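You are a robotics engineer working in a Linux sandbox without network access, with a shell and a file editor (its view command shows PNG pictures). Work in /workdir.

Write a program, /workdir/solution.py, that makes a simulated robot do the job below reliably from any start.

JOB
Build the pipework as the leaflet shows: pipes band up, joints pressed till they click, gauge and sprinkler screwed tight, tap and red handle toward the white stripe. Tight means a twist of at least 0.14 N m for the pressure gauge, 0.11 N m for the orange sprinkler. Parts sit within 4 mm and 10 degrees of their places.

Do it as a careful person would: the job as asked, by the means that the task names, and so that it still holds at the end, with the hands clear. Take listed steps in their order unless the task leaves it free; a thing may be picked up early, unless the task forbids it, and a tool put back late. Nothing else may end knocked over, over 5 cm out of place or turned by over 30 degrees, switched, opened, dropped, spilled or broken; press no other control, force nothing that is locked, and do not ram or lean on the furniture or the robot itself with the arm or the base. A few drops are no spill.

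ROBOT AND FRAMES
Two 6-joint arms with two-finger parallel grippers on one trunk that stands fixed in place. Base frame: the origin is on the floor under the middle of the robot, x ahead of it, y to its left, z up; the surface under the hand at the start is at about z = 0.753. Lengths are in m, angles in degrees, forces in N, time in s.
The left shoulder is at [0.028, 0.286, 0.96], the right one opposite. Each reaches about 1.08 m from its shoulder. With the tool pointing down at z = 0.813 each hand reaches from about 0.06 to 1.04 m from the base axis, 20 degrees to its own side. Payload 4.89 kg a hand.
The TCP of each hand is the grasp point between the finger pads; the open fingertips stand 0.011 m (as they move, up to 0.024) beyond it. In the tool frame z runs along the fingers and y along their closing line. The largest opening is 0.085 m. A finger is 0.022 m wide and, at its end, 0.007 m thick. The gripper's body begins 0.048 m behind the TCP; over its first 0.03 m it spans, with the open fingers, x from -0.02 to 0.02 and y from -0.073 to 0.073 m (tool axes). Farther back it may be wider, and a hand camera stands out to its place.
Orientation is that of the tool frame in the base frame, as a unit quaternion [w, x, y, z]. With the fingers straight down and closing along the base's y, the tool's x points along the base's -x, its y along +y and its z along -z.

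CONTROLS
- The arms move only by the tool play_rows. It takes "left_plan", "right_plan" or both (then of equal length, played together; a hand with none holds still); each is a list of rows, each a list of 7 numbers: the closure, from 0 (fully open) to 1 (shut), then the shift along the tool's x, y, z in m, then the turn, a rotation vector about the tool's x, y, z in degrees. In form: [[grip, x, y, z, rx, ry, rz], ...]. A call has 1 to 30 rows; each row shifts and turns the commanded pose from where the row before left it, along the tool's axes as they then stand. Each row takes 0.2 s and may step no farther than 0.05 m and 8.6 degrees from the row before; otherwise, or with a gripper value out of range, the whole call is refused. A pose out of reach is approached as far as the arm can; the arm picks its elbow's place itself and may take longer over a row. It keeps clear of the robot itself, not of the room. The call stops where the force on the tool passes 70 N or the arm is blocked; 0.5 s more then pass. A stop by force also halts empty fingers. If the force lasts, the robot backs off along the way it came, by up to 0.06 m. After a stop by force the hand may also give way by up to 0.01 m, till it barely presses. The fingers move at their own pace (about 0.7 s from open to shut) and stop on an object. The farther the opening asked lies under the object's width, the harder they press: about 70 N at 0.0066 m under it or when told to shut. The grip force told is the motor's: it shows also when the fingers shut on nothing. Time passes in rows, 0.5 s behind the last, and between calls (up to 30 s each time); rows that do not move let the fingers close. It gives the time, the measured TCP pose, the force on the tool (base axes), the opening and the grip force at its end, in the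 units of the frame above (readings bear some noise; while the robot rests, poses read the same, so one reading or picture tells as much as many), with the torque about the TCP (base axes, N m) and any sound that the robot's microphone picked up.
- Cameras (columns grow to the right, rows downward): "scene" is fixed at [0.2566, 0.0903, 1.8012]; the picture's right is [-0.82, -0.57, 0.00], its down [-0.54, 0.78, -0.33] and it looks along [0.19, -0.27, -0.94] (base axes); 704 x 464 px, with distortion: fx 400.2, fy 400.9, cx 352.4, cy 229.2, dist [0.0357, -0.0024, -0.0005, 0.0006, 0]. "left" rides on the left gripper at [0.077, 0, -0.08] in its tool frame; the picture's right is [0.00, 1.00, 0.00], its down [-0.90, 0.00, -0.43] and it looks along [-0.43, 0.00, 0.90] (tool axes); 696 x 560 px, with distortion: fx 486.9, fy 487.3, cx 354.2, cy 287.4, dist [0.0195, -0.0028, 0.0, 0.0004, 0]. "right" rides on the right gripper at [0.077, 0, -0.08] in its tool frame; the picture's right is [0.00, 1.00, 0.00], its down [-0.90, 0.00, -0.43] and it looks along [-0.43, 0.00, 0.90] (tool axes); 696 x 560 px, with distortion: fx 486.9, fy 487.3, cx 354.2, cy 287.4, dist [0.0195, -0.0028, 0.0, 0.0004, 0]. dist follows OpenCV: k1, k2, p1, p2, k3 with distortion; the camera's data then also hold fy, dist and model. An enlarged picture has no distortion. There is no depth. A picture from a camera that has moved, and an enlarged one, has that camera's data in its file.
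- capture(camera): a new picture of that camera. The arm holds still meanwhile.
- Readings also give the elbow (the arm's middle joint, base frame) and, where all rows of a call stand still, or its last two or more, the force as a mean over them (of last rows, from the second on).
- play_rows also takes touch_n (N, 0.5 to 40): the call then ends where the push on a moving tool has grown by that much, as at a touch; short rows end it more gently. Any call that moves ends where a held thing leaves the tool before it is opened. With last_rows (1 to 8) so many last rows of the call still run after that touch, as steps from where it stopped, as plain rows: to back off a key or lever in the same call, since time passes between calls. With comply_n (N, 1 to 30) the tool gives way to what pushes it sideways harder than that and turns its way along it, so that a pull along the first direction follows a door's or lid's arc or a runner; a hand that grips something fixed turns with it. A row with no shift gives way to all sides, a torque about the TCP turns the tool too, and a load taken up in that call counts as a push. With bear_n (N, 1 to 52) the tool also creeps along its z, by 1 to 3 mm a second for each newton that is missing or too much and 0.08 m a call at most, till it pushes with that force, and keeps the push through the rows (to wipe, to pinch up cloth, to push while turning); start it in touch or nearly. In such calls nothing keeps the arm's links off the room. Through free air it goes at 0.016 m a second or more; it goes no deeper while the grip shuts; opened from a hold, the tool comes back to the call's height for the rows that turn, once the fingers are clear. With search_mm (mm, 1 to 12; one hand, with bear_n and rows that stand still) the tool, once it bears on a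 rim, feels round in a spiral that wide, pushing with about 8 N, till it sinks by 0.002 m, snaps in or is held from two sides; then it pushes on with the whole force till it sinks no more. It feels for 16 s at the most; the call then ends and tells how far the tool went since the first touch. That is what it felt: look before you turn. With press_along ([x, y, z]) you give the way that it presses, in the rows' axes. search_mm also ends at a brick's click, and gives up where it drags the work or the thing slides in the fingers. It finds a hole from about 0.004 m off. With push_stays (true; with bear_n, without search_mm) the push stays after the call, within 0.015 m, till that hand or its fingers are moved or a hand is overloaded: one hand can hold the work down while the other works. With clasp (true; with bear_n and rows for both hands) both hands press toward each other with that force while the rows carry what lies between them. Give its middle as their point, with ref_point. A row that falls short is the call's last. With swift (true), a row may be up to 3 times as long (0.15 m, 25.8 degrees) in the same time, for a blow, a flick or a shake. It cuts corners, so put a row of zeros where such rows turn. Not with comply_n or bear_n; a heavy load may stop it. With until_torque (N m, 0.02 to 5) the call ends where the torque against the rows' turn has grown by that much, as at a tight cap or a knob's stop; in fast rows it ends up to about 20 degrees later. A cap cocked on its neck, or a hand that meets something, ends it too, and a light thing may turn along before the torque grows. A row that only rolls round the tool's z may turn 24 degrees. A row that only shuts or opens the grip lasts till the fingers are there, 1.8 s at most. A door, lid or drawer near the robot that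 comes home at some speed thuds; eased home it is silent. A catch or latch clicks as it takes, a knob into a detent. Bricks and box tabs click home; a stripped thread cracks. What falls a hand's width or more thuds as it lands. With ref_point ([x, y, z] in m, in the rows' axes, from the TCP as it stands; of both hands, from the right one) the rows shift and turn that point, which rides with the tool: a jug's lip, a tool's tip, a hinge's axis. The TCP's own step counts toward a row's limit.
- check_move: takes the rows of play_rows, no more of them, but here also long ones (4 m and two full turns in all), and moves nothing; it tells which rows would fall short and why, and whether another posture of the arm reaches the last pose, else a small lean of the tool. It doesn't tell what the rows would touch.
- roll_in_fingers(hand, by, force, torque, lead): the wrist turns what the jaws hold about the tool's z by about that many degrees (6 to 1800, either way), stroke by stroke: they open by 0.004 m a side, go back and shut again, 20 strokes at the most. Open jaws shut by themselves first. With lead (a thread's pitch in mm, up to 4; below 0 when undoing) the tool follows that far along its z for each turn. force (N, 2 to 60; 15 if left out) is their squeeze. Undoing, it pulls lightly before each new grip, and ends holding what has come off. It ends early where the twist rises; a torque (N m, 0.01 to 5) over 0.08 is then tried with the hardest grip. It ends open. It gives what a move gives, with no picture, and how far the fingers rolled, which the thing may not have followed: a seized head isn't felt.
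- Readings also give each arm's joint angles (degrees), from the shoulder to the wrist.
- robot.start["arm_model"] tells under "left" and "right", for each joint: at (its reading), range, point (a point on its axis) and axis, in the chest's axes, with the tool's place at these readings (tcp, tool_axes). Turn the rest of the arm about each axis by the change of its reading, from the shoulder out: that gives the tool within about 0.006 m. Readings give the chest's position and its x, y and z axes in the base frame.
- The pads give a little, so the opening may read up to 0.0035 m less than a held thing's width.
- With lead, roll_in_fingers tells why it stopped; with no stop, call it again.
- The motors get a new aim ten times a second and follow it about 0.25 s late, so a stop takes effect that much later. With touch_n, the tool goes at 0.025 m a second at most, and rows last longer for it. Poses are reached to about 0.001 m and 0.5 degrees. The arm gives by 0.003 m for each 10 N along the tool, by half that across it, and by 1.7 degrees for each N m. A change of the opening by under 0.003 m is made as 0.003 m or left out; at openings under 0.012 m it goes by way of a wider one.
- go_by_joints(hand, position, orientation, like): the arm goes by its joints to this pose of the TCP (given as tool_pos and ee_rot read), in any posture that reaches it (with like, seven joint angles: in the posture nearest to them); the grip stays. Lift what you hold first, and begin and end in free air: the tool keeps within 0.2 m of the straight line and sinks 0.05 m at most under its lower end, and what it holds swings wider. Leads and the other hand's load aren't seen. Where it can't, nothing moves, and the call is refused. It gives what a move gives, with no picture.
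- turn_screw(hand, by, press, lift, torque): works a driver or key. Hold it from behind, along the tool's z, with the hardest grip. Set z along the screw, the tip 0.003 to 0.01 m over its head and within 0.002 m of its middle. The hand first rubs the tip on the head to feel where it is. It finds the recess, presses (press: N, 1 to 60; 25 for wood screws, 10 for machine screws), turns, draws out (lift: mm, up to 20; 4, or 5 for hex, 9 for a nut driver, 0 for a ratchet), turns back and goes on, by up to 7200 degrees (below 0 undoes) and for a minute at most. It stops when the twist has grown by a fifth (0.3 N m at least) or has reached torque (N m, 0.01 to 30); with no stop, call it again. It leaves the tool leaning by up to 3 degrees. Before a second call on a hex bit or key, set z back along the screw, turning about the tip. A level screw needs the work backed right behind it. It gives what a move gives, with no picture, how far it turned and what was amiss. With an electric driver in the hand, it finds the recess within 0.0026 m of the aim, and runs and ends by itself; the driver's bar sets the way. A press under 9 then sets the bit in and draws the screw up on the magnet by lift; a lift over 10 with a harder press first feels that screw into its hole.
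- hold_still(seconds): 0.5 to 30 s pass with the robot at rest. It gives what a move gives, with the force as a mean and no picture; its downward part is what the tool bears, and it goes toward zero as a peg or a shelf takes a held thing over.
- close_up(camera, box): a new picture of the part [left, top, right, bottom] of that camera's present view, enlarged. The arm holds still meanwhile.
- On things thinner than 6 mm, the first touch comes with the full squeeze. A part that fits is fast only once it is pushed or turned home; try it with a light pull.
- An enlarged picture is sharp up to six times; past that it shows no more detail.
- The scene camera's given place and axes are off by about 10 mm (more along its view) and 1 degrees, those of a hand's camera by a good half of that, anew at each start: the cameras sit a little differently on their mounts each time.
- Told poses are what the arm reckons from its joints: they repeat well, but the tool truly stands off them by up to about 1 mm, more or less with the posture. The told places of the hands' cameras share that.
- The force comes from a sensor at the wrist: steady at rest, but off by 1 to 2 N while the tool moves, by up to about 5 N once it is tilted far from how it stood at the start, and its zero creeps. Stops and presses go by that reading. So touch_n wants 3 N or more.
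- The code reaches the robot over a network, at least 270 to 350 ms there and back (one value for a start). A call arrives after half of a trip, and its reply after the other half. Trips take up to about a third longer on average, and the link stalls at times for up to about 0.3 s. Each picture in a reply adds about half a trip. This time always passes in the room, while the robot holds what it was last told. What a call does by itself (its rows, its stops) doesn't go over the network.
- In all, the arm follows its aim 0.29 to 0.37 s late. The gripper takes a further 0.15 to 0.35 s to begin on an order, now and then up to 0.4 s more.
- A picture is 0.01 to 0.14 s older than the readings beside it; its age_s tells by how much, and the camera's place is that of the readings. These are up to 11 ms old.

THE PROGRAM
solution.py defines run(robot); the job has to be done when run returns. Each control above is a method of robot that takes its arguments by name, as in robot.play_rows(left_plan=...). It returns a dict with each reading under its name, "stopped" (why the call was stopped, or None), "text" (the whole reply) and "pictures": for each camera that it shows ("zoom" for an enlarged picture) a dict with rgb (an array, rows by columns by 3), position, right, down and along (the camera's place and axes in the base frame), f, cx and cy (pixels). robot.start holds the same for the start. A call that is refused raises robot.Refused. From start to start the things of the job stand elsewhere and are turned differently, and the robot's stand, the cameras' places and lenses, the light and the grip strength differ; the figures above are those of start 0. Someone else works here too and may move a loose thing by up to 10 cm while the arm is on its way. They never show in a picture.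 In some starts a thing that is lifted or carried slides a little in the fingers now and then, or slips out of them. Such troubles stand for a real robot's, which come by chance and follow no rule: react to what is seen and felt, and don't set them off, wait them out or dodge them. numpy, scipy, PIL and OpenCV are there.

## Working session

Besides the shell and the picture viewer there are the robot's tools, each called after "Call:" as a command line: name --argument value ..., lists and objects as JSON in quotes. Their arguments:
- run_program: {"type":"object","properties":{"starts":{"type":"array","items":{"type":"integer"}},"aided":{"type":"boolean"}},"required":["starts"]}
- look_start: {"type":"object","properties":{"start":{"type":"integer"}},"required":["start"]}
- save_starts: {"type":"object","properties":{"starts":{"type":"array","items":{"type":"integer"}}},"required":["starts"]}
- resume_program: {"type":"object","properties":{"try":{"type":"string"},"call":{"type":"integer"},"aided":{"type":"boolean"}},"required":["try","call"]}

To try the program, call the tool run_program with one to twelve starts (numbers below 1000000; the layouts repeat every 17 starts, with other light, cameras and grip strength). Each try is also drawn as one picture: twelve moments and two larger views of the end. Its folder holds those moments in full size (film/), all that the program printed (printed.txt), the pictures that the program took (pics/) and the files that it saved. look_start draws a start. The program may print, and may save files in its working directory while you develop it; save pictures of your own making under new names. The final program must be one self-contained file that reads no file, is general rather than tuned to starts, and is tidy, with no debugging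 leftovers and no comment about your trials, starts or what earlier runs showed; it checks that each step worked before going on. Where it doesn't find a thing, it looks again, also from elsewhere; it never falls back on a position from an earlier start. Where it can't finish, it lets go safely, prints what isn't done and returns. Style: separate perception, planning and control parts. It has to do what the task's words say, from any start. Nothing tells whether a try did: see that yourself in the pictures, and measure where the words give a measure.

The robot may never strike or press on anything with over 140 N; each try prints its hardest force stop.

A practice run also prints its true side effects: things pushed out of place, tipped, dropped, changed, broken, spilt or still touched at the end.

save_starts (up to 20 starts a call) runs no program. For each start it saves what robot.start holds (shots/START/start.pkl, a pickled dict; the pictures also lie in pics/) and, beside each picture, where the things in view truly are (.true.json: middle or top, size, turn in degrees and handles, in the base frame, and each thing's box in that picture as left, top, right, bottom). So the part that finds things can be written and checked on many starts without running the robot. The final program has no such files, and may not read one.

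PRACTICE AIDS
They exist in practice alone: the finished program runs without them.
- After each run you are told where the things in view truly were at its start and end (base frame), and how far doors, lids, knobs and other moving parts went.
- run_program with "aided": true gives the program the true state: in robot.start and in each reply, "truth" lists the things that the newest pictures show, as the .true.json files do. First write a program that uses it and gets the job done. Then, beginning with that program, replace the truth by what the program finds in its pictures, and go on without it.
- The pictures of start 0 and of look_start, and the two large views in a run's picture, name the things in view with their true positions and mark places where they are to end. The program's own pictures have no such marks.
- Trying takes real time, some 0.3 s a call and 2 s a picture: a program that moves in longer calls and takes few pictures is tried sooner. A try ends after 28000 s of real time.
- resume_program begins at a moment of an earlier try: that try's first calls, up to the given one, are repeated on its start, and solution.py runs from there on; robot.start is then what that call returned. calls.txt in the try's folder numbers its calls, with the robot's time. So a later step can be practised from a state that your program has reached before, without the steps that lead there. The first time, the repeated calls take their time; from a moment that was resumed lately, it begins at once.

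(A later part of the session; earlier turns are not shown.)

Call:
run_program --starts '[187,190,193,195,196,200,201,202,189,198,191,203]' --aided true

```text
start 187: the program ran to its end; ended at 840 s after 368 calls; force stops 0; side effects: none; picture: runs/021_start187/film.png
truly, at the start (base frame, m): pipe header middle [0.599, -0.173, 0.784], turned -141.0 degrees; red-banded pipe middle [0.549, 0.084, 0.804], turned -84.0 degrees; white stop valve middle [0.646, -0.379, 0.797], turned -91.0 degrees; yellow-banded pipe middle [0.535, 0.223, 0.794], turned -84.0 degrees; elbow tap middle [0.613, -0.513, 0.817], turned -92.0 degrees; blue-banded pipe middle [0.648, 0.094, 0.799], turned -84.0 degrees; threaded socket middle [0.45, -0.38, 0.775], turned 96.0 degrees; pressure gauge middle [0.576, -0.377, 0.784], turned -91.0 degrees; green-banded pipe middle [0.634, 0.233, 0.819], turned -84.0 degrees; white reducer middle [0.442, -0.483, 0.771], turned 95.0 degrees; thin riser pipe middle [0.641, 0.164, 0.801], turned -84.0 degrees; orange sprinkler middle [0.506, -0.54, 0.782], turned 158.0 degrees; black-banded pipe middle [0.542, 0.153, 0.811], turned -84.0 degrees; pipe end cap middle [0.501, -0.375, 0.777], turned -91.0 degrees; fittings board middle [0.579, -0.447, 0.778], turned -91.0 degrees; pipe board middle [0.592, 0.159, 0.766], turned -84.0 degrees
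truly, at the end (base frame, m): pipe header middle [0.599, -0.173, 0.784], turned -141.0 degrees; red-banded pipe middle [0.686, -0.103, 0.838], turned -96.0 degrees; white stop valve middle [0.68, -0.095, 0.891], turned -141.0 degrees; yellow-banded pipe middle [0.535, 0.223, 0.794], turned -84.0 degrees; elbow tap middle [0.613, -0.513, 0.817], turned -92.0 degrees; blue-banded pipe middle [0.628, -0.15, 0.833], turned -96.0 degrees; threaded socket middle [0.502, -0.41, 0.783], turned 35.0 degrees; pressure gauge middle [0.576, -0.377, 0.784], turned -91.0 degrees; green-banded pipe middle [0.57, -0.197, 0.853], turned -126.0 degrees; white reducer middle [0.57, -0.197, 0.912], turned -98.0 degrees; thin riser pipe middle [0.641, 0.164, 0.801], turned -84.0 degrees; orange sprinkler middle [0.506, -0.54, 0.782], turned 158.0 degrees; black-banded pipe middle [0.511, -0.244, 0.845], turned -111.0 degrees; pipe end cap middle [0.511, -0.244, 0.888], turned -80.0 degrees
Trying afresh: the valve does not sit right.
Trying afresh: the socket is not where it was.
Trying afresh: there is no way to take the socket.
Trying afresh: there is no way to take the socket.
Trying afresh: there is no way to take the socket.
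Trying afresh: there is no way to take the socket.
Trying afresh: there is no way to take the socket.
Trying afresh: there is no way to take the socket.
Trying afresh: there is no way to take the socket.
Trying afresh: there is no way to take the socket.
Trying afresh: there is no way to take the socket.
Trying afresh: there is no way to take the socket.
Trying afresh: there is no way to take the socket.
Trying afresh: there is no way to take the socket.
Trying afresh: there is no way to take the socket.
Trying afresh: there is no way to take the socket.
Stopping: the socket could not be built in.
Not built in: socket, gauge, yellow pipe, riser, sprinkler, tap.

start 190: the program ran to its end; ended at 1155 s after 439 calls; force stops 0; side effects: none; picture: runs/021_start190/film.png
truly, at the start (base frame, m): pipe header middle [0.521, -0.052, 0.773], turned 119.0 degrees; red-banded pipe middle [0.494, 0.168, 0.793], turned -90.0 degrees; white stop valve middle [0.605, -0.295, 0.786], turned -95.0 degrees; yellow-banded pipe middle [0.494, 0.308, 0.783], turned -90.0 degrees; elbow tap middle [0.565, -0.427, 0.807], turned -95.0 degrees; blue-banded pipe middle [0.594, 0.168, 0.788], turned -90.0 degrees; threaded socket middle [0.598, -0.363, 0.768], turned 9.0 degrees; pressure gauge middle [0.535, -0.289, 0.773], turned -95.0 degrees; green-banded pipe middle [0.594, 0.308, 0.808], turned -90.0 degrees; white reducer middle [0.34, -0.317, 0.756], turned 30.0 degrees; thin riser pipe middle [0.594, 0.238, 0.79], turned -90.0 degrees; orange sprinkler middle [0.444, -0.422, 0.771], turned 5.0 degrees; black-banded pipe middle [0.494, 0.238, 0.8], turned -90.0 degrees; pipe end cap middle [0.46, -0.283, 0.766], turned -95.0 degrees; pipe board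 middle [0.544, 0.238, 0.755], turned -90.0 degrees; fittings board middle [0.534, -0.36, 0.767], turned -95.0 degrees
truly, at the end (base frame, m): pipe header middle [0.521, -0.052, 0.773], turned 119.0 degrees; red-banded pipe middle [0.576, -0.15, 0.827], turned -105.0 degrees; white stop valve middle [0.585, -0.145, 0.88], turned 118.0 degrees; yellow-banded pipe middle [0.576, -0.15, 0.923], turned -137.0 degrees; elbow tap middle [0.619, -0.126, 0.969], turned 118.0 degrees; blue-banded pipe middle [0.54, -0.085, 0.822], turned -121.0 degrees; threaded socket middle [0.54, -0.085, 0.858], turned 69.0 degrees; pressure gauge middle [0.54, -0.085, 0.885], turned -69.0 degrees; green-banded pipe middle [0.503, -0.019, 0.842], turned -120.0 degrees; white reducer middle [0.503, -0.019, 0.901], turned -9.0 degrees; thin riser pipe middle [0.503, -0.019, 0.943], turned -121.0 degrees; orange sprinkler middle [0.503, -0.019, 0.987], turned 57.0 degrees; black-banded pipe middle [0.466, 0.046, 0.834], turned -90.0 degrees; pipe end cap middle [0.466, 0.046, 0.877], turned -61.0 degrees
Trying afresh: the socket is not where it was.
The pipework is built.

start 193: the program ran to its end; ended at 1669 s after 649 calls; force stops 0; side effects: none; picture: runs/021_start193/film.png
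truly, at the start (base frame, m): pipe header middle [0.699, -0.097, 0.786], turned -33.0 degrees; red-banded pipe middle [0.609, 0.164, 0.805], turned -83.0 degrees; white stop valve middle [0.767, -0.317, 0.798], turned -87.0 degrees; yellow-banded pipe middle [0.593, 0.303, 0.795], turned -83.0 degrees; elbow tap middle [0.744, -0.454, 0.819], turned -87.0 degrees; blue-banded pipe middle [0.708, 0.176, 0.8], turned -83.0 degrees; threaded socket middle [0.78, -0.387, 0.784], turned -87.0 degrees; pressure gauge middle [0.697, -0.321, 0.786], turned -87.0 degrees; green-banded pipe middle [0.693, 0.315, 0.82], turned -83.0 degrees; white reducer middle [0.645, -0.496, 0.779], turned 127.0 degrees; thin riser pipe middle [0.7, 0.245, 0.803], turned -83.0 degrees; orange sprinkler middle [0.569, -0.433, 0.772], turned -171.0 degrees; black-banded pipe middle [0.601, 0.234, 0.813], turned -83.0 degrees; pipe end cap middle [0.622, -0.324, 0.778], turned -87.0 degrees; pipe board middle [0.651, 0.24, 0.768], turned -83.0 degrees; fittings board middle [0.705, -0.39, 0.779], turned -87.0 degrees
truly, at the end (base frame, m): pipe header middle [0.699, -0.097, 0.786], turned -33.0 degrees; red-banded pipe middle [0.605, -0.035, 0.84], turned -94.0 degrees; white stop valve middle [0.599, -0.043, 0.893], turned -33.0 degrees; yellow-banded pipe middle [0.605, -0.035, 0.936], turned -109.0 degrees; elbow tap middle [0.744, -0.454, 0.819], turned -87.0 degrees; blue-banded pipe middle [0.667, -0.076, 0.835], turned -108.0 degrees; threaded socket middle [0.667, -0.076, 0.871], turned -46.0 degrees; pressure gauge middle [0.667, -0.076, 0.897], turned -56.0 degrees; green-banded pipe middle [0.73, -0.118, 0.855], turned -109.0 degrees; white reducer middle [0.73, -0.118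, 0.914], turned 57.0 degrees; thin riser pipe middle [0.73, -0.118, 0.955], turned -108.0 degrees; orange sprinkler middle [0.73, -0.118, 1.0], turned -159.0 degrees; black-banded pipe middle [0.792, -0.159, 0.847], turned -94.0 degrees; pipe end cap middle [0.792, -0.159, 0.89], turned -78.0 degrees
Trying afresh: the sprinkler did not find its way onto the riser.
Trying afresh: the sprinkler did not find its way onto the riser.
Trying afresh: the sprinkler does not sit right.
Trying afresh: the sprinkler does not sit right.
Trying afresh: the sprinkler does not sit right.
Trying afresh: the sprinkler does not sit right.
Trying afresh: the sprinkler does not sit right.
Trying afresh: the sprinkler does not sit right.
Trying afresh: the sprinkler does not sit right.
Trying afresh: the sprinkler does not sit right.
Trying afresh: the sprinkler does not sit right.
Trying afresh: the sprinkler does not sit right.
Trying afresh: the sprinkler does not sit right.
Trying afresh: the sprinkler does not sit right.
Trying afresh: the sprinkler does not sit right.
Stopping: the sprinkler could not be built in.
Not built in: sprinkler, tap.

start 195: the program ran to its end; ended at 1119 s after 410 calls; force stops 0; side effects: none; picture: runs/021_start195/film.png
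truly, at the start (base frame, m): pipe header middle [0.678, -0.198, 0.774], turned -46.0 degrees; red-banded pipe middle [0.62, 0.065, 0.793], turned -119.0 degrees; white stop valve middle [0.722, -0.429, 0.786], turned -104.0 degrees; yellow-banded pipe middle [0.687, 0.188, 0.783], turned -119.0 degrees; elbow tap middle [0.66, -0.552, 0.807], turned -104.0 degrees; blue-banded pipe middle [0.708, 0.018, 0.788], turned -119.0 degrees; threaded socket middle [0.721, -0.487, 0.769], turned 97.0 degrees; pressure gauge middle [0.653, -0.411, 0.774], turned -104.0 degrees; green-banded pipe middle [0.775, 0.141, 0.808], turned -119.0 degrees; white reducer middle [0.658, -0.489, 0.767], turned -123.0 degrees; thin riser pipe middle [0.741, 0.079, 0.791], turned -119.0 degrees; orange sprinkler middle [0.557, -0.496, 0.771], turned -125.0 degrees; black-banded pipe middle [0.653, 0.127, 0.801], turned -119.0 degrees; pipe end cap middle [0.581, -0.393, 0.766], turned -104.0 degrees; pipe board middle [0.697, 0.103, 0.756], turned -119.0 degrees; fittings board middle [0.641, -0.481, 0.767], turned -104.0 degrees
truly, at the end (base frame, m): pipe header middle [0.679, -0.197, 0.774], turned -46.0 degrees; red-banded pipe middle [0.6, -0.117, 0.828], turned -135.0 degrees; white stop valve middle [0.593, -0.124, 0.881], turned -46.0 degrees; elbow tap middle [0.565, -0.151, 0.97], turned -46.0 degrees; blue-banded pipe middle [0.653, -0.171, 0.823], turned -145.0 degrees; threaded socket middle [0.653, -0.171, 0.859], turned 70.0 degrees; pressure gauge middle [0.653, -0.171, 0.885], turned -84.0 degrees; green-banded pipe middle [0.705, -0.224, 0.843], turned 179.0 degrees; white reducer middle [0.705, -0.224, 0.902], turned 44.0 degrees; thin riser pipe middle [0.705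, -0.224, 0.943], turned 89.0 degrees; orange sprinkler middle [0.705, -0.224, 0.988], turned 39.0 degrees; black-banded pipe middle [0.758, -0.278, 0.835], turned -153.0 degrees; pipe end cap middle [0.758, -0.278, 0.878], turned -91.0 degrees
Trying afresh: the sprinkler does not sit right.
The pipework is built.

start 196: the program ran to its end; ended at 1028 s after 399 calls; force stops 0; side effects: none; picture: runs/021_start196/film.png
truly, at the start (base frame, m): pipe header middle [0.571, 0.139, 0.778], turned -61.0 degrees; red-banded pipe middle [0.452, 0.392, 0.798], turned -75.0 degrees; white stop valve middle [0.701, -0.063, 0.791], turned -78.0 degrees; yellow-banded pipe middle [0.416, 0.527, 0.788], turned -75.0 degrees; elbow tap middle [0.702, -0.201, 0.811], turned -78.0 degrees; blue-banded pipe middle [0.549, 0.417, 0.793], turned -75.0 degrees; threaded socket middle [0.708, -0.128, 0.773], turned -29.0 degrees; pressure gauge middle [0.633, -0.078, 0.778], turned -78.0 degrees; green-banded pipe middle [0.513, 0.553, 0.813], turned -75.0 degrees; white reducer middle [0.597, -0.16, 0.771], turned 45.0 degrees; thin riser pipe middle [0.531, 0.485, 0.795], turned -75.0 degrees; orange sprinkler middle [0.555, -0.246, 0.776], turned 101.0 degrees; black-banded pipe middle [0.434, 0.459, 0.805], turned -75.0 degrees; pipe end cap middle [0.559, -0.094, 0.771], turned -78.0 degrees; pipe board middle [0.483, 0.472, 0.76], turned -75.0 degrees; fittings board middle [0.653, -0.145, 0.771], turned -78.0 degrees
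truly, at the end (base frame, m): pipe header middle [0.568, 0.139, 0.778], turned -60.0 degrees; white stop valve middle [0.504, 0.232, 0.885], turned -60.0 degrees; elbow tap middle [0.47, 0.213, 0.974], turned -60.0 degrees; pressure gauge middle [0.549, 0.172, 0.889], turned -57.0 degrees; green-banded pipe middle [0.586, 0.106, 0.847], turned -123.0 degrees; white reducer middle [0.586, 0.106, 0.906], turned 74.0 degrees; thin riser pipe middle [0.586, 0.106, 0.947], turned -120.0 degrees; black-banded pipe middle [0.624, 0.041, 0.839], turned -150.0 degrees; pipe end cap middle [0.624, 0.041, 0.882], turned -75.0 degrees
The pipework is built.

start 200: the program ran to its end; ended at 968 s after 384 calls; force stops 0; side effects: none; picture: runs/021_start200/film.png
truly, at the start (base frame, m): pipe header middle [0.648, 0.175, 0.786], turned -6.0 degrees; red-banded pipe middle [0.556, 0.335, 0.805], turned -84.0 degrees; white stop valve middle [0.762, -0.044, 0.798], turned -80.0 degrees; yellow-banded pipe middle [0.54, 0.474, 0.795], turned -84.0 degrees; elbow tap middle [0.756, -0.182, 0.819], turned -80.0 degrees; blue-banded pipe middle [0.655, 0.346, 0.8], turned -84.0 degrees; threaded socket middle [0.621, -0.114, 0.781], turned -87.0 degrees; pressure gauge middle [0.693, -0.056, 0.786], turned -80.0 degrees; green-banded pipe middle [0.64, 0.485, 0.82], turned -84.0 degrees; white reducer middle [0.63, -0.198, 0.779], turned -50.0 degrees; thin riser pipe middle [0.647, 0.416, 0.803], turned -84.0 degrees; orange sprinkler middle [0.697, -0.13, 0.783], turned 156.0 degrees; black-banded pipe middle [0.548, 0.405, 0.813], turned -84.0 degrees; pipe end cap middle [0.619, -0.068, 0.778], turned -80.0 degrees; pipe board middle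 [0.598, 0.41, 0.768], turned -84.0 degrees; fittings board middle [0.71, -0.124, 0.779], turned -80.0 degrees
truly, at the end (base frame, m): pipe header middle [0.648, 0.175, 0.786], turned -6.0 degrees; white stop valve middle [0.535, 0.177, 0.893], turned -6.0 degrees; elbow tap middle [0.531, 0.138, 0.982], turned -6.0 degrees; blue-banded pipe middle [0.611, 0.179, 0.835], turned -95.0 degrees; threaded socket middle [0.611, 0.179, 0.871], turned 68.0 degrees; pressure gauge middle [0.611, 0.179, 0.897], turned -45.0 degrees; green-banded pipe middle [0.686, 0.171, 0.855], turned -111.0 degrees; white reducer middle [0.686, 0.171, 0.914], turned 69.0 degrees; thin riser pipe middle [0.686, 0.171, 0.955], turned -109.0 degrees; orange sprinkler middle [0.686, 0.171, 1.0], turned -113.0 degrees; black-banded pipe middle [0.76, 0.163, 0.847], turned -111.0 degrees; pipe end cap middle [0.76, 0.163, 0.89], turned -66.0 degrees
The pipework is built.

start 201: the program ran to its end; ended at 829 s after 368 calls; force stops 0; side effects: none; picture: runs/021_start201/film.png
truly, at the start (base frame, m): pipe header middle [0.664, 0.04, 0.789], turned 14.0 degrees; red-banded pipe middle [0.59, 0.26, 0.808], turned -74.0 degrees; white stop valve middle [0.693, -0.114, 0.801], turned -82.0 degrees; yellow-banded pipe middle [0.552, 0.394, 0.798], turned -74.0 degrees; elbow tap middle [0.683, -0.252, 0.822], turned -82.0 degrees; blue-banded pipe middle [0.686, 0.286, 0.803], turned -74.0 degrees; threaded socket middle [0.591, -0.3, 0.783], turned -37.0 degrees; pressure gauge middle [0.624, -0.124, 0.788], turned -82.0 degrees; green-banded pipe middle [0.649, 0.421, 0.823], turned -74.0 degrees; white reducer middle [0.656, -0.178, 0.782], turned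 172.0 degrees; thin riser pipe middle [0.667, 0.354, 0.806], turned -74.0 degrees; orange sprinkler middle [0.477, -0.279, 0.772], turned 99.0 degrees; black-banded pipe middle [0.571, 0.327, 0.816], turned -74.0 degrees; pipe end cap middle [0.549, -0.134, 0.781], turned -82.0 degrees; pipe board middle [0.619, 0.34, 0.771], turned -74.0 degrees; fittings board middle [0.638, -0.192, 0.782], turned -82.0 degrees
truly, at the end (base frame, m): pipe header middle [0.662, 0.041, 0.789], turned 13.0 degrees; red-banded pipe middle [0.553, 0.015, 0.842], turned -92.0 degrees; white stop valve middle [0.555, 0.005, 0.896], turned 13.0 degrees; yellow-banded pipe middle [0.552, 0.394, 0.798], turned -74.0 degrees; elbow tap middle [0.683, -0.252, 0.822], turned -82.0 degrees; blue-banded pipe middle [0.626, 0.032, 0.837], turned -91.0 degrees; threaded socket middle [0.626, 0.032, 0.873], turned 47.0 degrees; pressure gauge middle [0.624, -0.124, 0.788], turned -82.0 degrees; green-banded pipe middle [0.699, 0.049, 0.857], turned -107.0 degrees; white reducer middle [0.493, -0.152, 0.775], turned -52.0 degrees; thin riser pipe middle [0.667, 0.354, 0.806], turned -74.0 degrees; orange sprinkler middle [0.477, -0.279, 0.772], turned 99.0 degrees; black-banded pipe middle [0.772, 0.066, 0.85], turned -92.0 degrees; pipe end cap middle [0.772, 0.066, 0.892], turned -77.0 degrees
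Trying afresh: the reducer has shifted in the fingers.
Trying afresh: there is no room to put down the reducer.
Trying afresh: there is no room to put down the reducer.
Trying afresh: there is no room to put down the reducer.
Trying afresh: there is no room to put down the reducer.
Trying afresh: there is no room to put down the reducer.
Trying afresh: there is no room to put down the reducer.
Trying afresh: there is no room to put down the reducer.
Trying afresh: there is no room to put down the reducer.
Trying afresh: there is no room to put down the reducer.
Trying afresh: there is no room to put down the reducer.
Trying afresh: there is no room to put down the reducer.
Trying afresh: there is no room to put down the reducer.
Trying afresh: there is no room to put down the reducer.
Trying afresh: there is no room to put down the reducer.
Trying afresh: there is no room to put down the reducer.
Trying afresh: there is no room to put down the reducer.
Trying afresh: there is no room to put down the reducer.
Trying afresh: there is no room to put down the reducer.
Stopping: the reducer could not be built in.
Not built in: reducer, gauge, yellow pipe, riser, sprinkler, tap.

start 202: the simulator could not run this start; take another

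start 189: the program ran to its end; ended at 879 s after 328 calls; force stops 0; side effects: none; picture: runs/021_start189/film.png
truly, at the start (base frame, m): pipe header middle [0.482, 0.054, 0.787], turned 78.0 degrees; red-banded pipe middle [0.455, 0.28, 0.807], turned -65.0 degrees; white stop valve middle [0.611, -0.171, 0.8], turned -82.0 degrees; yellow-banded pipe middle [0.394, 0.407, 0.797], turned -65.0 degrees; elbow tap middle [0.6, -0.308, 0.821], turned -82.0 degrees; blue-banded pipe middle [0.545, 0.323, 0.802], turned -65.0 degrees; threaded socket middle [0.63, -0.239, 0.786], turned -82.0 degrees; pressure gauge middle [0.541, -0.18, 0.787], turned -82.0 degrees; green-banded pipe middle [0.485, 0.45, 0.822], turned -65.0 degrees; white reducer middle [0.496, -0.244, 0.78], turned 165.0 degrees; thin riser pipe middle [0.515, 0.386, 0.804], turned -65.0 degrees; orange sprinkler middle [0.501, -0.349, 0.785], turned 157.0 degrees; black-banded pipe middle [0.424, 0.343, 0.814], turned -65.0 degrees; pipe end cap middle [0.467, -0.19, 0.78], turned -82.0 degrees; fittings board middle [0.555, -0.249, 0.781], turned -82.0 degrees; pipe board middle [0.47, 0.365, 0.769], turned -65.0 degrees
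truly, at the end (base frame, m): pipe header middle [0.481, 0.054, 0.787], turned 77.0 degrees; red-banded pipe middle [0.456, -0.055, 0.841], turned -103.0 degrees; white stop valve middle [0.466, -0.058, 0.894], turned 77.0 degrees; yellow-banded pipe middle [0.456, -0.056, 0.937], turned -118.0 degrees; elbow tap middle [0.503, -0.067, 0.984], turned 77.0 degrees; blue-banded pipe middle [0.473, 0.018, 0.836], turned -102.0 degrees; threaded socket middle [0.473, 0.018, 0.872], turned -65.0 degrees; pressure gauge middle [0.473, 0.018, 0.899], turned -50.0 degrees; green-banded pipe middle [0.489, 0.091, 0.856], turned -109.0 degrees; white reducer middle [0.489, 0.091, 0.915], turned 18.0 degrees; thin riser pipe middle [0.489, 0.091, 0.957], turned -103.0 degrees; orange sprinkler middle [0.489, 0.091, 1.001], turned -15.0 degrees; black-banded pipe middle [0.505, 0.164, 0.848], turned -88.0 degrees; pipe end cap middle [0.505, 0.164, 0.891], turned -58.0 degrees
The pipework is built.

start 198: the program ran to its end; ended at 934 s after 373 calls; force stops 0; side effects: none; picture: runs/021_start198/film.png
truly, at the start (base frame, m): pipe header middle [0.625, 0.101, 0.785], turned 153.0 degrees; red-banded pipe middle [0.511, 0.309, 0.804], turned -71.0 degrees; white stop valve middle [0.716, -0.114, 0.797], turned -78.0 degrees; yellow-banded pipe middle [0.465, 0.441, 0.794], turned -71.0 degrees; elbow tap middle [0.714, -0.252, 0.818], turned -78.0 degrees; blue-banded pipe middle [0.605, 0.342, 0.799], turned -71.0 degrees; threaded socket middle [0.527, -0.219, 0.772], turned 118.0 degrees; pressure gauge middle [0.647, -0.128, 0.785], turned -78.0 degrees; green-banded pipe middle [0.559, 0.474, 0.819], turned -71.0 degrees; white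 reducer middle [0.588, -0.211, 0.778], turned -144.0 degrees; thin riser pipe middle [0.582, 0.408, 0.802], turned -71.0 degrees; orange sprinkler middle [0.516, -0.288, 0.768], turned -78.0 degrees; black-banded pipe middle [0.488, 0.375, 0.812], turned -71.0 degrees; pipe end cap middle [0.573, -0.144, 0.777], turned -78.0 degrees; pipe board middle [0.535, 0.391, 0.767], turned -71.0 degrees; fittings board middle [0.666, -0.196, 0.778], turned -78.0 degrees
truly, at the end (base frame, m): pipe header middle [0.625, 0.1, 0.785], turned 153.0 degrees; red-banded pipe middle [0.725, 0.049, 0.838], turned -87.0 degrees; white stop valve middle [0.73, 0.058, 0.891], turned 152.0 degrees; yellow-banded pipe middle [0.725, 0.049, 0.935], turned -117.0 degrees; elbow tap middle [0.747, 0.093, 0.981], turned 153.0 degrees; threaded socket middle [0.658, 0.083, 0.87], turned 164.0 degrees; pressure gauge middle [0.658, 0.083, 0.896], turned -127.0 degrees; green-banded pipe middle [0.592, 0.117, 0.853], turned -102.0 degrees; white reducer middle [0.592, 0.117, 0.913], turned 77.0 degrees; thin riser pipe middle [0.592, 0.117, 0.954], turned -102.0 degrees; orange sprinkler middle [0.592, 0.117, 0.999], turned -37.0 degrees; black-banded pipe middle [0.525, 0.152, 0.846], turned -102.0 degrees; pipe end cap middle [0.525, 0.152, 0.889], turned -57.0 degrees
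The pipework is built.

start 191: the program ran to its end; ended at 1256 s after 473 calls; force stops 0; side effects: none; picture: runs/021_start191/film.png
truly, at the start (base frame, m): pipe header middle [0.621, -0.085, 0.786], turned 50.0 degrees; red-banded pipe middle [0.57, 0.151, 0.805], turned -90.0 degrees; white stop valve middle [0.707, -0.322, 0.798], turned -95.0 degrees; yellow-banded pipe middle [0.57, 0.291, 0.795], turned -90.0 degrees; elbow tap middle [0.667, -0.454, 0.819], turned -95.0 degrees; blue-banded pipe middle [0.67, 0.151, 0.8], turned -90.0 degrees; threaded socket middle [0.54, -0.47, 0.781], turned -151.0 degrees; pressure gauge middle [0.637, -0.316, 0.786], turned -95.0 degrees; green-banded pipe middle [0.67, 0.291, 0.82], turned -90.0 degrees; white reducer middle [0.443, -0.414, 0.768], turned -175.0 degrees; thin riser pipe middle [0.67, 0.221, 0.803], turned -90.0 degrees; orange sprinkler middle [0.503, -0.33, 0.772], turned -108.0 degrees; black-banded pipe middle [0.57, 0.221, 0.813], turned -90.0 degrees; pipe end cap middle [0.563, -0.31, 0.778], turned -95.0 degrees; pipe board middle [0.62, 0.221, 0.768], turned -90.0 degrees; fittings board middle [0.637, -0.386, 0.779], turned -95.0 degrees
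truly, at the end (base frame, m): pipe header middle [0.617, -0.087, 0.786], turned 37.0 degrees; red-banded pipe middle [0.527, -0.154, 0.839], turned -128.0 degrees; white stop valve middle [0.532, -0.162, 0.893], turned 36.0 degrees; elbow tap middle [0.555, -0.193, 0.982], turned 37.0 degrees; blue-banded pipe middle [0.587, -0.109, 0.834], turned -128.0 degrees; threaded socket middle [0.587, -0.109, 0.871], turned -8.0 degrees; pressure gauge middle [0.587, -0.109, 0.897], turned -76.0 degrees; green-banded pipe middle [0.647, -0.065, 0.854], turned -129.0 degrees; white reducer middle [0.647, -0.065, 0.914], turned -100.0 degrees; thin riser pipe middle [0.647, -0.065, 0.955], turned -128.0 degrees; orange sprinkler middle [0.647, -0.065, 1.0], turned -102.0 degrees; black-banded pipe middle [0.707, -0.02, 0.847], turned -114.0 degrees; pipe end cap middle [0.707, -0.02, 0.89], turned -83.0 degrees
Trying afresh: the sprinkler does not sit right.
Trying afresh: the sprinkler does not sit right.
Trying afresh: the sprinkler does not sit right.
Trying afresh: the sprinkler does not sit right.
Trying afresh: the sprinkler does not sit right.
Trying afresh: the sprinkler does not sit right.
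The pipework is built.

start 203: the simulator could not run this start; take another
```

```bash
cd /workdir
cat lg; grep -n "SETBACK" runs/021_start191/log.txt | cut -c1-120; grep -n "confirm header" runs/021_start191/log.txt | cut -c1-140
```

```text
#!/bin/bash
# lg RUN from to [q]
f=$(ls -d /workdir/runs/$1* | tail -1)/log.txt
awk -v a=$2 -v b=$3 '$1>=a && $1<=b' $f | if [ "$4" = q ]; then grep -v '    \. '; else cat; fi | sed -E "s/ +/ /g; s/stopped in row ([0-9]+) .[a-z]+ hand.:/STOP\1/; s/the force on the tool changed.*tool got/touch/; s/-0([] ])/0\1/g; s/-?0\.00?([] ])/0\1/g; s/'//g; s/t: [0-9.]+ \|.*(chest|$)//" | cut -c1-${W:-170}
411:339   885 recover SETBACK the sprinkler does not sit right
433:359   940 recover SETBACK the sprinkler does not sit right
454:378   994 recover SETBACK the sprinkler does not sit right
475:397  1048 recover SETBACK the sprinkler does not sit right
497:417  1103 recover SETBACK the sprinkler does not sit right
518:436  1157 recover SETBACK the sprinkler does not sit right
56: 47   120   confirm header True 0.63 [621.0 -84.4 785.9] t0 err[0.0 0.6 -0.1] T0
80: 66   156   confirm header True 0.60 [620.7 -84.5 785.9] t0 err[-0.3 -0.5 -0.1] T0
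104: 85   192   confirm header True 0.60 [620.8 -84.3 785.9] t0 err[-0.2 -0.3 -0.1] T0
130:106   230   confirm header True 0.59 [620.8 -84.3 785.9] t0 err[-0.2 -0.3 -0.1] T0
158:129   278   confirm header True 0.48 [619.0 -81.8 785.9] t0 err[-1.0 2.2 -0.1] T0
179:145   308   confirm header True 0.46 [620.3 -83.3 785.9] t0 err[0.3 0.7 -0.1] T0
223:182   389   confirm header True 0.48 [619.8 -82.7 785.9] t0 err[-0.2 1.3 -0.1] T0
266:218   473   confirm header True 0.58 [620.5 -83.2 785.9] t0 err[0.5 0.8 -0.1] T0
287:234   503   confirm header True 0.59 [619.9 -83.3 785.9] t0 err[-0.1 0.7 -0.1] T0
326:267   646   confirm header True 0.61 [619.0 -83.4 785.9] t0 err[-1.0 -0.4 -0.1] T0
351:287   683   confirm header True 0.58 [619.9 -83.5 785.9] t0 err[-0.1 -0.5 -0.1] T0
383:314   749   confirm header True 0.57 [620.0 -83.4 785.9] t0 err[0.0 -0.4 -0.1] T0
418:347   906   confirm header True 0.50 [619.0 -87.8 785.9] t0 err[-1.0 0.2 -0.1] T0
440:367   961   confirm header True 0.51 [619.1 -87.8 785.9] t0 err[-0.9 0.2 -0.1] T0
461:386  1015   confirm header True 0.43 [618.3 -87.4 785.9] t0 err[-0.7 0.6 -0.1] T0
482:405  1069   confirm header True 0.45 [617.5 -87.0 785.9] t0 err[-1.5 1.0 -0.1] T0
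504:425  1125   confirm header True 0.37 [616.9 -87.1 785.9] t0 err[-1.1 -0.1 -0.1] T0
525:444  1179   confirm header True 0.48 [616.1 -86.6 785.9] t0 err[-0.9 0.4 -0.1] T0
551:464  1234   confirm header True 0.47 [615.8 -84.9 785.9] t0 err[-1.2 2.1 -0.1] T0
```

```bash
cd /workdir && W=200 ./lg 021_start191 305 380
```

```text
305 729 . r 24 [523.0 -312.1 880.8] j6 139 w85.2 F [0 0 0] T [-0.13 0.04 0.01] 
306 729 confirm sprinkler True 0.45 [502.5 -329.4 772.9] t1 err[-0.5 0.6 0.9] T0
306 729 find_loose sprinkler True 0.45 [502.6 -329.4 772.9] t1 err[-0.4 0.6 0.9] T0
306 729 pick sprinkler right merit 1.8 slant 0 w 29.2 open 34
307 736 . r 27 [503.0 -329.6 826.6] j6 -6 w34.5 F [0 0 0] T [-0.08 0.09 0.01] 
308 736 confirm sprinkler True 0.50 [502.3 -330.3 772.9] t1 err[-0.7 -0.3 0.9] T0
309 738 . r 2 [502.1 -330.1 820.4] j6 -6 w34.5 F [0 0 0] T [-0.14 0.01 0] 
310 741 . r 8 {touch_n: 6} [502.3 -330.1 782.5] j6 -6 w34.5 F [0 0 0] T [-0.13 0.03 0.01] 
311 743 . r 2 [502.2 -330.1 782.6] j6 -6 w30 F [0 -1 1] T [-0.03 0.03 0] 
312 744 . r 4 [502.2 -330.9 810.3] j6 -6 w30 F [0 0 -1] T [-0.13 0.06 -0.02] 
312 744 put_on sprinkler home tcp z 1007.1
313 749 . r 18 [643.9 -54.7 1041.0] j6 0 w30 F [0 -1 0] T [-0.05 0.01 -0.01] 
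314 749 in hand sprinkler 0.43 mid[0.2 -0.2 -0.1] foot[-0.7 -0.2 -0.1] rot[-0.1 -3.1 0] [644.0 -55.1 1031.4] t3 err[-1.0 -0.1 0.4] T0
314 749 confirm header True 0.57 [620 -83.4 785.9] t0 err[0 -0.4 -0.1] T0
314 749 sight_base [0.7 -0.2 0 0 0 0]
315 751 . r 3 [644.7 -53.9 1023.0] j6 0 w30 F [0 0 0] T [-0.05 0.03 0] 
316 753 . r 6 {touch_n: 5} [645.1 -53.4 1015.2] j6 0 w30 F [-1 0 0] T [-0.04 -0.05 0.01] STOP5 touch 
317 771 . r 4 {bear_n: 10, search_mm: 4} [642.3 -59.2 1015.8] j6 0 w30 F [9 3 7] T [0.07 -0.29 0.02] 
318 772 . r 4 [642.5 -58.9 1015.8] j6 0 w30 F [6 3 3] T [0.14 -0.18 -0.01] 
319 774 . r 4 [642.2 -57.8 1015.9] j6 0 w30 F [5 4 -1] T [0.43 0 0.02] 
320 776 . r 4 [642.7 -57.7 1015.7] j6 -1 w30 F [4 3 -1] T [0.50 0.09 0.01] 
321 780 . r 15 {bear_n: 6} [642.9 -59.4 1014.6] j6 119 w30 F [5 0 5] T [0.11 -0.45 0.01] 
322 782 . r 4 [643.0 -59.6 1014.6] j6 119 w30 F [4 1 2] T [0.13 -0.38 -0.04] 
323 784 . r 2 [643.2 -59.5 1014.6] j6 119 w34.8 F [0 1 0] T [-0.12 0.01 -0.02] 
324 786 . r 5 [641.9 -59.9 1056.1] j6 119 w34.8 F [0 1 0] T [-0.14 0.01 -0.03] 
325 787 . r 2 [643.9 -58.8 1058.1] j6 119 w34.8 F [0 0 0] T [-0.10 0 -0.01] 
325 787 tighten sprinkler right
326 793 . r 25 [644.2 -54.7 1057.7] j6 0 w39.6 F [0 0 0] T [-0.10 0.03 0] 
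327 793 confirm sprinkler True 0.54 [644.5 -59.1 1003.2] t1 err[-0.5 0.9 -1.8] T0
328 795 . r 2 [644.4 -59.4 1050.8] j6 0 w39.6 F [0 1 0] T [-0.18 0.06 -0.01] 
329 798 . r 8 {touch_n: 6} [645.0 -58.7 1011.2] j6 0 w39.6 F [-1 -1 0] T [-0.04 -0.04 -0.01] 
330 873 . r 0 {by: 1800, force: 10, torque: 0.06, lead: 1.8} [643.8 -59.4 1008.2] j6 -15 w43.5 F [0 -1 0] T [-0.10 0.02 -0.01] the twist at the wrist rose to the torque asked for 
331 874 . r 3 [643.7 -59.3 1008.2] j6 0 w43.5 F [0 -1 0] T [-0.08 -0.01 -0.01] 
332 876 . r 2 [643.8 -59.3 1008.3] j6 0 w29.7 F [0 0 0] T [-0.04 0 0] 
333 878 . r 2 [643.8 -59.4 1008.3] j6 1 w29.7 F [0 0 0] T [-0.05 -0.04 0.14] 
334 879 . r 2 [643.8 -59.4 1008.3] j6 3 w29.7 F [0 0 0] T [-0.05 -0.02 0.16] 
335 880 . r 2 [643.8 -59.4 1008.3] j6 5 w29.7 F [0 0 0] T [-0.05 0.06 0.17] 
336 882 . r 2 [643.8 -59.5 1008.3] j6 7 w29.7 F [0 0 0] T [-0.04 0 0.20] 
337 883 . r 2 [643.8 -59.4 1008.3] j6 7 w39.3 F [0 0 0] T [-0.04 0.02 -0.01] 
338 885 . r 5 [643.7 -59.4 1053.1] j6 7 w39.3 F [0 0 0] T [-0.05 0.01 -0.03] 
339 885 confirm sprinkler True 0.46 [644.1 -59.3 998.8] t1 err[-0.9 0.7 -1.2] T0
339 885 recover SETBACK the sprinkler does not sit right
340 888 . r 4 [643.7 -59.3 1083.2] j6 7 w39.3 F [0 0 0] T [-0.03 0.01 -0.01] 
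340 888 take_stock [644 -59 1083]
341 893 . r 21 [672.4 -108.0 1043.6] j6 -103 w39.3 F [0 0 0] T [-0.05 0.06 0] 
342 895 . r 2 [672.4 -108.0 1043.7] j6 -103 w84.9 F [0 0 0] T [-0.13 0.04 -0.01] 
344 900 . r 18 [590.6 -78.5 1043.2] j6 1 w84.9 F [0 0 0] T [-0.07 0.03 0] 
346 906 . r 24 [671.8 -10.6 1043.4] j6 142 w84.9 F [0 0 0] T [-0.06 -0.08 -0.02] 
347 906 confirm header True 0.50 [619.0 -87.8 785.9] t0 err[-1.0 0.2 -0.1] T0
347 906 confirm sprinkler True 0.45 [643.7 -59.1 1000.2] t0 err[-1.3 0.9 0.2] T0
347 906 tighten sprinkler right
348 913 . r 26 [643.4 -59.2 1053.1] j6 0 w39.6 F [0 0 0] T [-0.15 0.05 0] 
349 913 confirm sprinkler True 0.55 [643.5 -59.8 1000.2] t1 err[-1.5 0.2 0.2] T0
350 915 . r 2 [643.6 -59.9 1047.1] j6 1 w39.6 F [0 0 0] T [-0.07 0.04 0] 
351 917 . r 8 {touch_n: 6} [643.6 -60.2 1007.9] j6 1 w39.6 F [0 0 0] T [-0.07 0.05 0.01] 
352 930 . r 0 {by: 1800, force: 10, torque: 0.06, lead: 1.8} [643.4 -59.9 1008.3] j6 2 w44.4 F [0 0 0] T [-0.13 0.02 -0.01] the twist at the wrist rose to the torque asked for 
353 931 . r 2 [643.4 -59.9 1008.3] j6 1 w44.4 F [0 0 0] T [-0.08 0 -0.01] 
354 933 . r 2 [643.4 -59.9 1008.4] j6 1 w30 F [0 0 0] T [-0.11 0.02 -0.03] 
355 935 . r 2 [643.4 -59.9 1008.3] j6 2 w30 F [0 0 0] T [-0.06 0 0.19] 
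356 936 . r 2 [643.4 -59.8 1008.2] j6 4 w30 F [0 0 0] T [-0.05 -0.02 0.16] 
357 938 . r 2 [643.4 -59.8 1008.2] j6 5 w39.6 F [0 0 0] T [-0.07 -0.03 -0.01] 
358 940 . r 5 [643.3 -59.4 1052.9] j6 5 w39.6 F [0 0 0] T [-0.09 -0.03 -0.01] 
359 940 confirm sprinkler True 0.53 [643.3 -60 1000.4] t0 err[-1.7 0 0.4] T0
359 940 recover SETBACK the sprinkler does not sit right
360 942 . r 4 [643.2 -59.7 1082.8] j6 5 w39.6 F [0 0 0] T [-0.07 -0.03 -0.02] 
360 942 take_stock [643 -60 1083]
361 947 . r 21 [671.4 -108.4 1043.7] j6 -102 w39.6 F [0 0 0] T [-0.07 0.05 -0.01] 
362 949 . r 2 [671.5 -108.4 1043.8] j6 -102 w85.2 F [0 0 1] T [-0.11 0.04 0] 
364 954 . r 18 [590.7 -79.0 1043.9] j6 0 w85.2 F [0 0 0] T [-0.05 -0.01 -0.02] 
366 961 . r 28 [671.3 -10.9 1043.8] j6 142 w85.2 F [0 0 0] T [-0.04 -0.05 -0.02] 
367 961 confirm header True 0.51 [619.1 -87.8 785.9] t0 err[-0.9 0.2 -0.1] T0
367 961 confirm sprinkler True 0.44 [643.7 -59.4 1000.2] t1 err[-1.3 0.6 0.2] T0
367 961 tighten sprinkler right
368 968 . r 26 [643.1 -59.4 1053.1] j6 1 w39.3 F [0 0 0] T [-0.07 0.01 -0.02] 
369 968 confirm sprinkler True 0.54 [643.3 -59.8 1000.9] t0 err[-1.7 0.2 0.9] T0
370 970 . r 2 [643.5 -60.1 1048.0] j6 1 w39.3 F [0 0 0] T [-0.12 -0.03 -0.01] 
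371 973 . r 8 {touch_n: 6} [643.2 -59.9 1008.0] j6 1 w39.3 F [0 0 0] T [-0.07 0.04 0] 
372 985 . r 0 {by: 1800, force: 10, torque: 0.06, lead: 1.8} [643.4 -60.2 1008.4] j6 2 w44.4 F [0 0 0] T [-0.09 0.01 0.01] the twist at the wrist rose to the torque asked for 
373 987 . r 2 [643.3 -60.2 1008.4] j6 1 w44.4 F [0 0 0] T [-0.07 -0.01 -0.01] 
374 989 . r 2 [643.3 -60.2 1008.5] j6 1 w30 F [0 0 0] T [-0.05 0.01 -0.02] 
375 990 . r 2 [643.3 -60.3 1008.5] j6 2 w30 F [0 0 0] T [-0.12 -0.01 0.52] 
376 992 . r 2 [643.3 -60.2 1008.5] j6 2 w39.6 F [0 0 0] T [-0.10 0 0] 
377 994 . r 5 [643.1 -60.3 1053.4] j6 2 w39.6 F [0 0 0] T [-0.12 0.04 -0.04] 
378 994 confirm sprinkler True 0.53 [643.8 -60.9 1000.4] t0 err[-1.2 0.1 0.4] T0
378 994 recover SETBACK the sprinkler does not sit right
379 996 . r 4 [643.0 -60.3 1083.2] j6 2 w39.6 F [0 0 0] T [-0.12 -0.01 -0.03] 
379 996 take_stock [643 -60 1083]
380 1001 . r 20 [671.0 -108.8 1043.4] j6 -103 w39.6 F [0 0 0] T [-0.10 0.05 0] 
```

```bash
cd /workdir && sed -n 1,136p src/20_parts.py
```

```text
# ======================================================================================
# The kit and the leaflet's plan (sizes in mm; a part's z is up as it is built in)
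# ======================================================================================

OUTLETS = (-112.5, -37.5, 37.5, 112.5)
OUTLET_HEIGHT = 62.6


def rod(radius, start, end, colour):
    way = np.subtract(end, start)
    length = np.linalg.norm(way)
    return Lathe([(0, 0, colour), (radius, 0), (radius, length), (0, length)], start, way)


def mouth(colour):
    """The bevelled lower end with which a fitting slips over a pipe."""
    return [(11, 2.3, "bevel"), (13.2, 0, colour), (14.5, 0)]


def dome(radius, height):
    return [(radius * a, height + radius * b) for a, b in ((1, 0), (0.866, 0.5), (0.5, 0.866), (0, 1))]


def header_shape():
    solids = [Box((-149.6, 149.6), (-54.7, 54.7), (3.4, 9.6), "blue"),
              Box((-146.4, 146.4), (-51.3, -32.7), (9.1, 9.9), "white")]
    for x in OUTLETS:
        solids += [rod(14.6, (x - 27, 0, 30), (x + 27, 0, 30), "grey"),
                   Lathe([(0, 30, "grey"), (14.6, 30), (14.6, OUTLET_HEIGHT), (12.2, OUTLET_HEIGHT, "bevel"),
                          (11, OUTLET_HEIGHT - 2, "bore"), (11, 44.6), (0, 44.6)], (x, 0, 0))]
    return Shape(*solids, step=5 * MM)


def pipe_shape(length, band):
    return Shape(Lathe([(8.8, 0, "grey"), (10.8, 0.5), (10.8, length - 32, band),
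                        (10.8, length - 20, "grey"), (10.8, length - 0.5), (8.8, length, "bore")]))


HEADER = header_shape()
PIPE_BOARD = Shape(Box((-110, 110), (-90, 90), (0, 10.3), "wood"),
                   Box((-100, 100), (-80, 80), (10.3, 26.6), "wood"), step=6 * MM)
FITTINGS_BOARD = Shape(Box((-110, 110), (-120, 120), (0.5, 10.3), "wood"), step=6 * MM,
                       faint=(Box((-91, -49), (-26, 16), (10, 23.5), "wood"),
                              rod(10, (-70, 75, 10), (-70, 75, 28), "wood"),
                              rod(14.6, (65, 85, 10), (65, 85, 31), "wood"),
                              rod(10, (65, 85, 31), (65, 85, 47), "wood"),
                              rod(7, (65, 25, 10), (65, 25, 50), "wood")))
RISER = Shape(Lathe([(5.5, 0, "white"), (7.8, 0), (7.8, 62, "brass"), (7.8, 75), (5.8, 75, "bevel")]),
              step=2 * MM)
CAP = Shape(Lathe([*mouth("grey"), (14.5, 20.5), (10.5, 26), (0, 26, "bore"), (0, 18), (11, 18)]))
SOCKET = Shape(Lathe([*mouth("grey"), (15.2, 25.8), (13.7, 25.8, "brass"), (13.7, 38.2), (11.5, 38.2),
                      (11.5, 25.2, "bevel"), (9, 25.2, "bore"), (11, 18)]))
REDUCER = Shape(Lathe([*mouth("white"), (14.5, 18.2), (11.5, 27.2), (11.5, 44), (9.2, 44, "bevel"),
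                       (8, 42, "bore"), (8, 22), (11, 18)]))
SPRINKLER = Shape(Lathe([(8, 0, "orange"), (14.6, 0), (14.6, 15.5), (7, 19.5), (4.4, 20), (4.4, 27.7),
                         (14, 33), (14, 33.6), (0, 36), (0, 12), (8, 12)]))
GAUGE = Shape(Lathe([(0, 0, "brass"), (10, 0), (10, 12), (13, 12), (13, 17, "black"), (21, 17.5),
                     (22.5, 20), (22.5, 38.2), (20.3, 39, "white"), (0, 39)]))
VALVE = Shape(Lathe([*mouth("white"), (14.5, 18.5), (18, 23), (18, 39), (14.5, 43.5), (14.5, 62),
                     (12.2, 62, "bevel"), (11, 60, "bore")]),
              rod(7.5, (0, -14, 31), (0, -27, 31), "white"),
              Box((-4.5, 4.5), (-36.2, -26.5), (6.2, 55.2), "red"))
TAP = Shape(Lathe([*mouth("grey"), *dome(14.5, 33), (0, 18, "bore"), (11, 18)]),
            Lathe([(0, -8, "grey"), (12, -4), (14.6, 0), (14.6, 25.8, "mint"), (14.6, 33.6), (11.5, 33.6),
                   (11.5, 45.3), (14.2, 50.3), (14.2, 70.2), (10.5, 76.5), (8.8, 76.5), *dome(8.8, 84)],
                  (0, 0, 33), -Y),
            Lathe([(0, 33, "mint"), (11.3, 33), (11.3, 52), (12.8, 54), (12.8, 57), (8.5, 57, "green"),
                   (8, 68), (0, 71)], (0, -60.5, 0)),
            Box((-3.8, 3.8), (-85, -36), (63.3, 72.1), "green"),
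            Lathe([(0, -8.8, "mint"), (4.4, -7.6), (7.6, -4.4), (8.8, 0), *dome(8.8, 12.2)],
                  (0, -84, 33), (0, -11, -5)),
            Lathe([(0, 0, "mint"), (7, 0), (8, 10), (9.8, 10), (9.8, 15), (8.8, 16), *dome(8.8, 28)],
                  (0, -105.5, -4.6), (0, 0.31, 1)), step=3 * MM)


def place(x, y, z):
    return shift(np.array([x, y, z]) * MM)


@dataclass(frozen=True, eq=False)
class Part:
    name: str
    shape: Shape
    board: str  # the board that it is stocked on
    holders: list  # where it may stand on that board
    base: str  # what it goes on
    rim: np.ndarray  # where its foot meets that base, in the base's frame
    tip_height: float  # where the fingertips end when it is taken from above
    waists: list  # where it may be taken when it lies
    depth: float = 18  # how far it goes past the rim
    twist: float = 0  # the twist that makes it tight, in N m, if it is screwed on
    lean: float = 0  # how it tips about its x when it stands on level ground

    @property
    def seat(self):
        return self.rim @ place(0, 0, -self.depth)

    def at(self, pose):
        return Thing(self.name, self.shape, pose)


def on_axis(*heights):
    return [(0, 0, height) for height in heights]


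def pipe(band, length, base, rim):
    return Part(f"{band} pipe", pipe_shape(length, band), "pipe board", PIPE_HOLES, base, rim,
                length - 30, on_axis(length - 28, length - 12, 18))


def outlet(number):
    return place(OUTLETS[number], 0, OUTLET_HEIGHT)


FIXTURES = {"header": HEADER, "pipe board": PIPE_BOARD, "fittings board": FITTINGS_BOARD}
DECKS = {"header": 9.8 * MM, "pipe board": 26.8 * MM, "fittings board": 10.8 * MM}
PIPE_HOLES = [place(x, y, 11.3) for x in (-70, 0, 70) for y in (-50, 50)]

# The leaflet's steps. In the header's frame the stripe, the handle and the spout are all toward -y.
STEPS = [
    [pipe("red", 80, "header", outlet(0)), pipe("blue", 70, "header", outlet(1)),
     pipe("green", 110, "header", outlet(2)), pipe("black", 95, "header", outlet(3))],
    [Part("valve", VALVE, "fittings board", [place(-70, 75, 13)], "red pipe", place(0, 0, 80), 45, on_axis(31)),
     Part("socket", SOCKET, "fittings board", [], "blue pipe", place(0, 0, 70), 8, on_axis(18)),
     Part("reducer", REDUCER, "fittings board", [], "green pipe", place(0, 0, 110), 27, on_axis(14.5)),
     Part("cap", CAP, "fittings board", [place(-70, -80, 11.3)], "black pipe", place(0, 0, 95), 4, on_axis(14))],
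    [Part("gauge", GAUGE, "fittings board", [place(-70, -5, 12)], "socket", place(0, 0, 38), 18, on_axis(27),
          depth=12.4, twist=0.14)],
    [pipe("yellow", 60, "valve", place(0, 0, 62)),
     Part("riser", RISER, "pipe board", PIPE_HOLES, "reducer", place(0, 0, 44), 45, on_axis(47, 60, 18))],
    [Part("sprinkler", SPRINKLER, "fittings board", [], "riser", place(0, 0, 75), 3, on_axis(14.5),
          depth=11, twist=0.11)],
    [Part("tap", TAP, "fittings board", [place(65, 85.3, 31.6)], "yellow pipe", place(0, 0, 60), 8,
          [(0, -60.5, 66)], lean=-3.4)],
]
PARTS = [part for step in STEPS for part in step]
```

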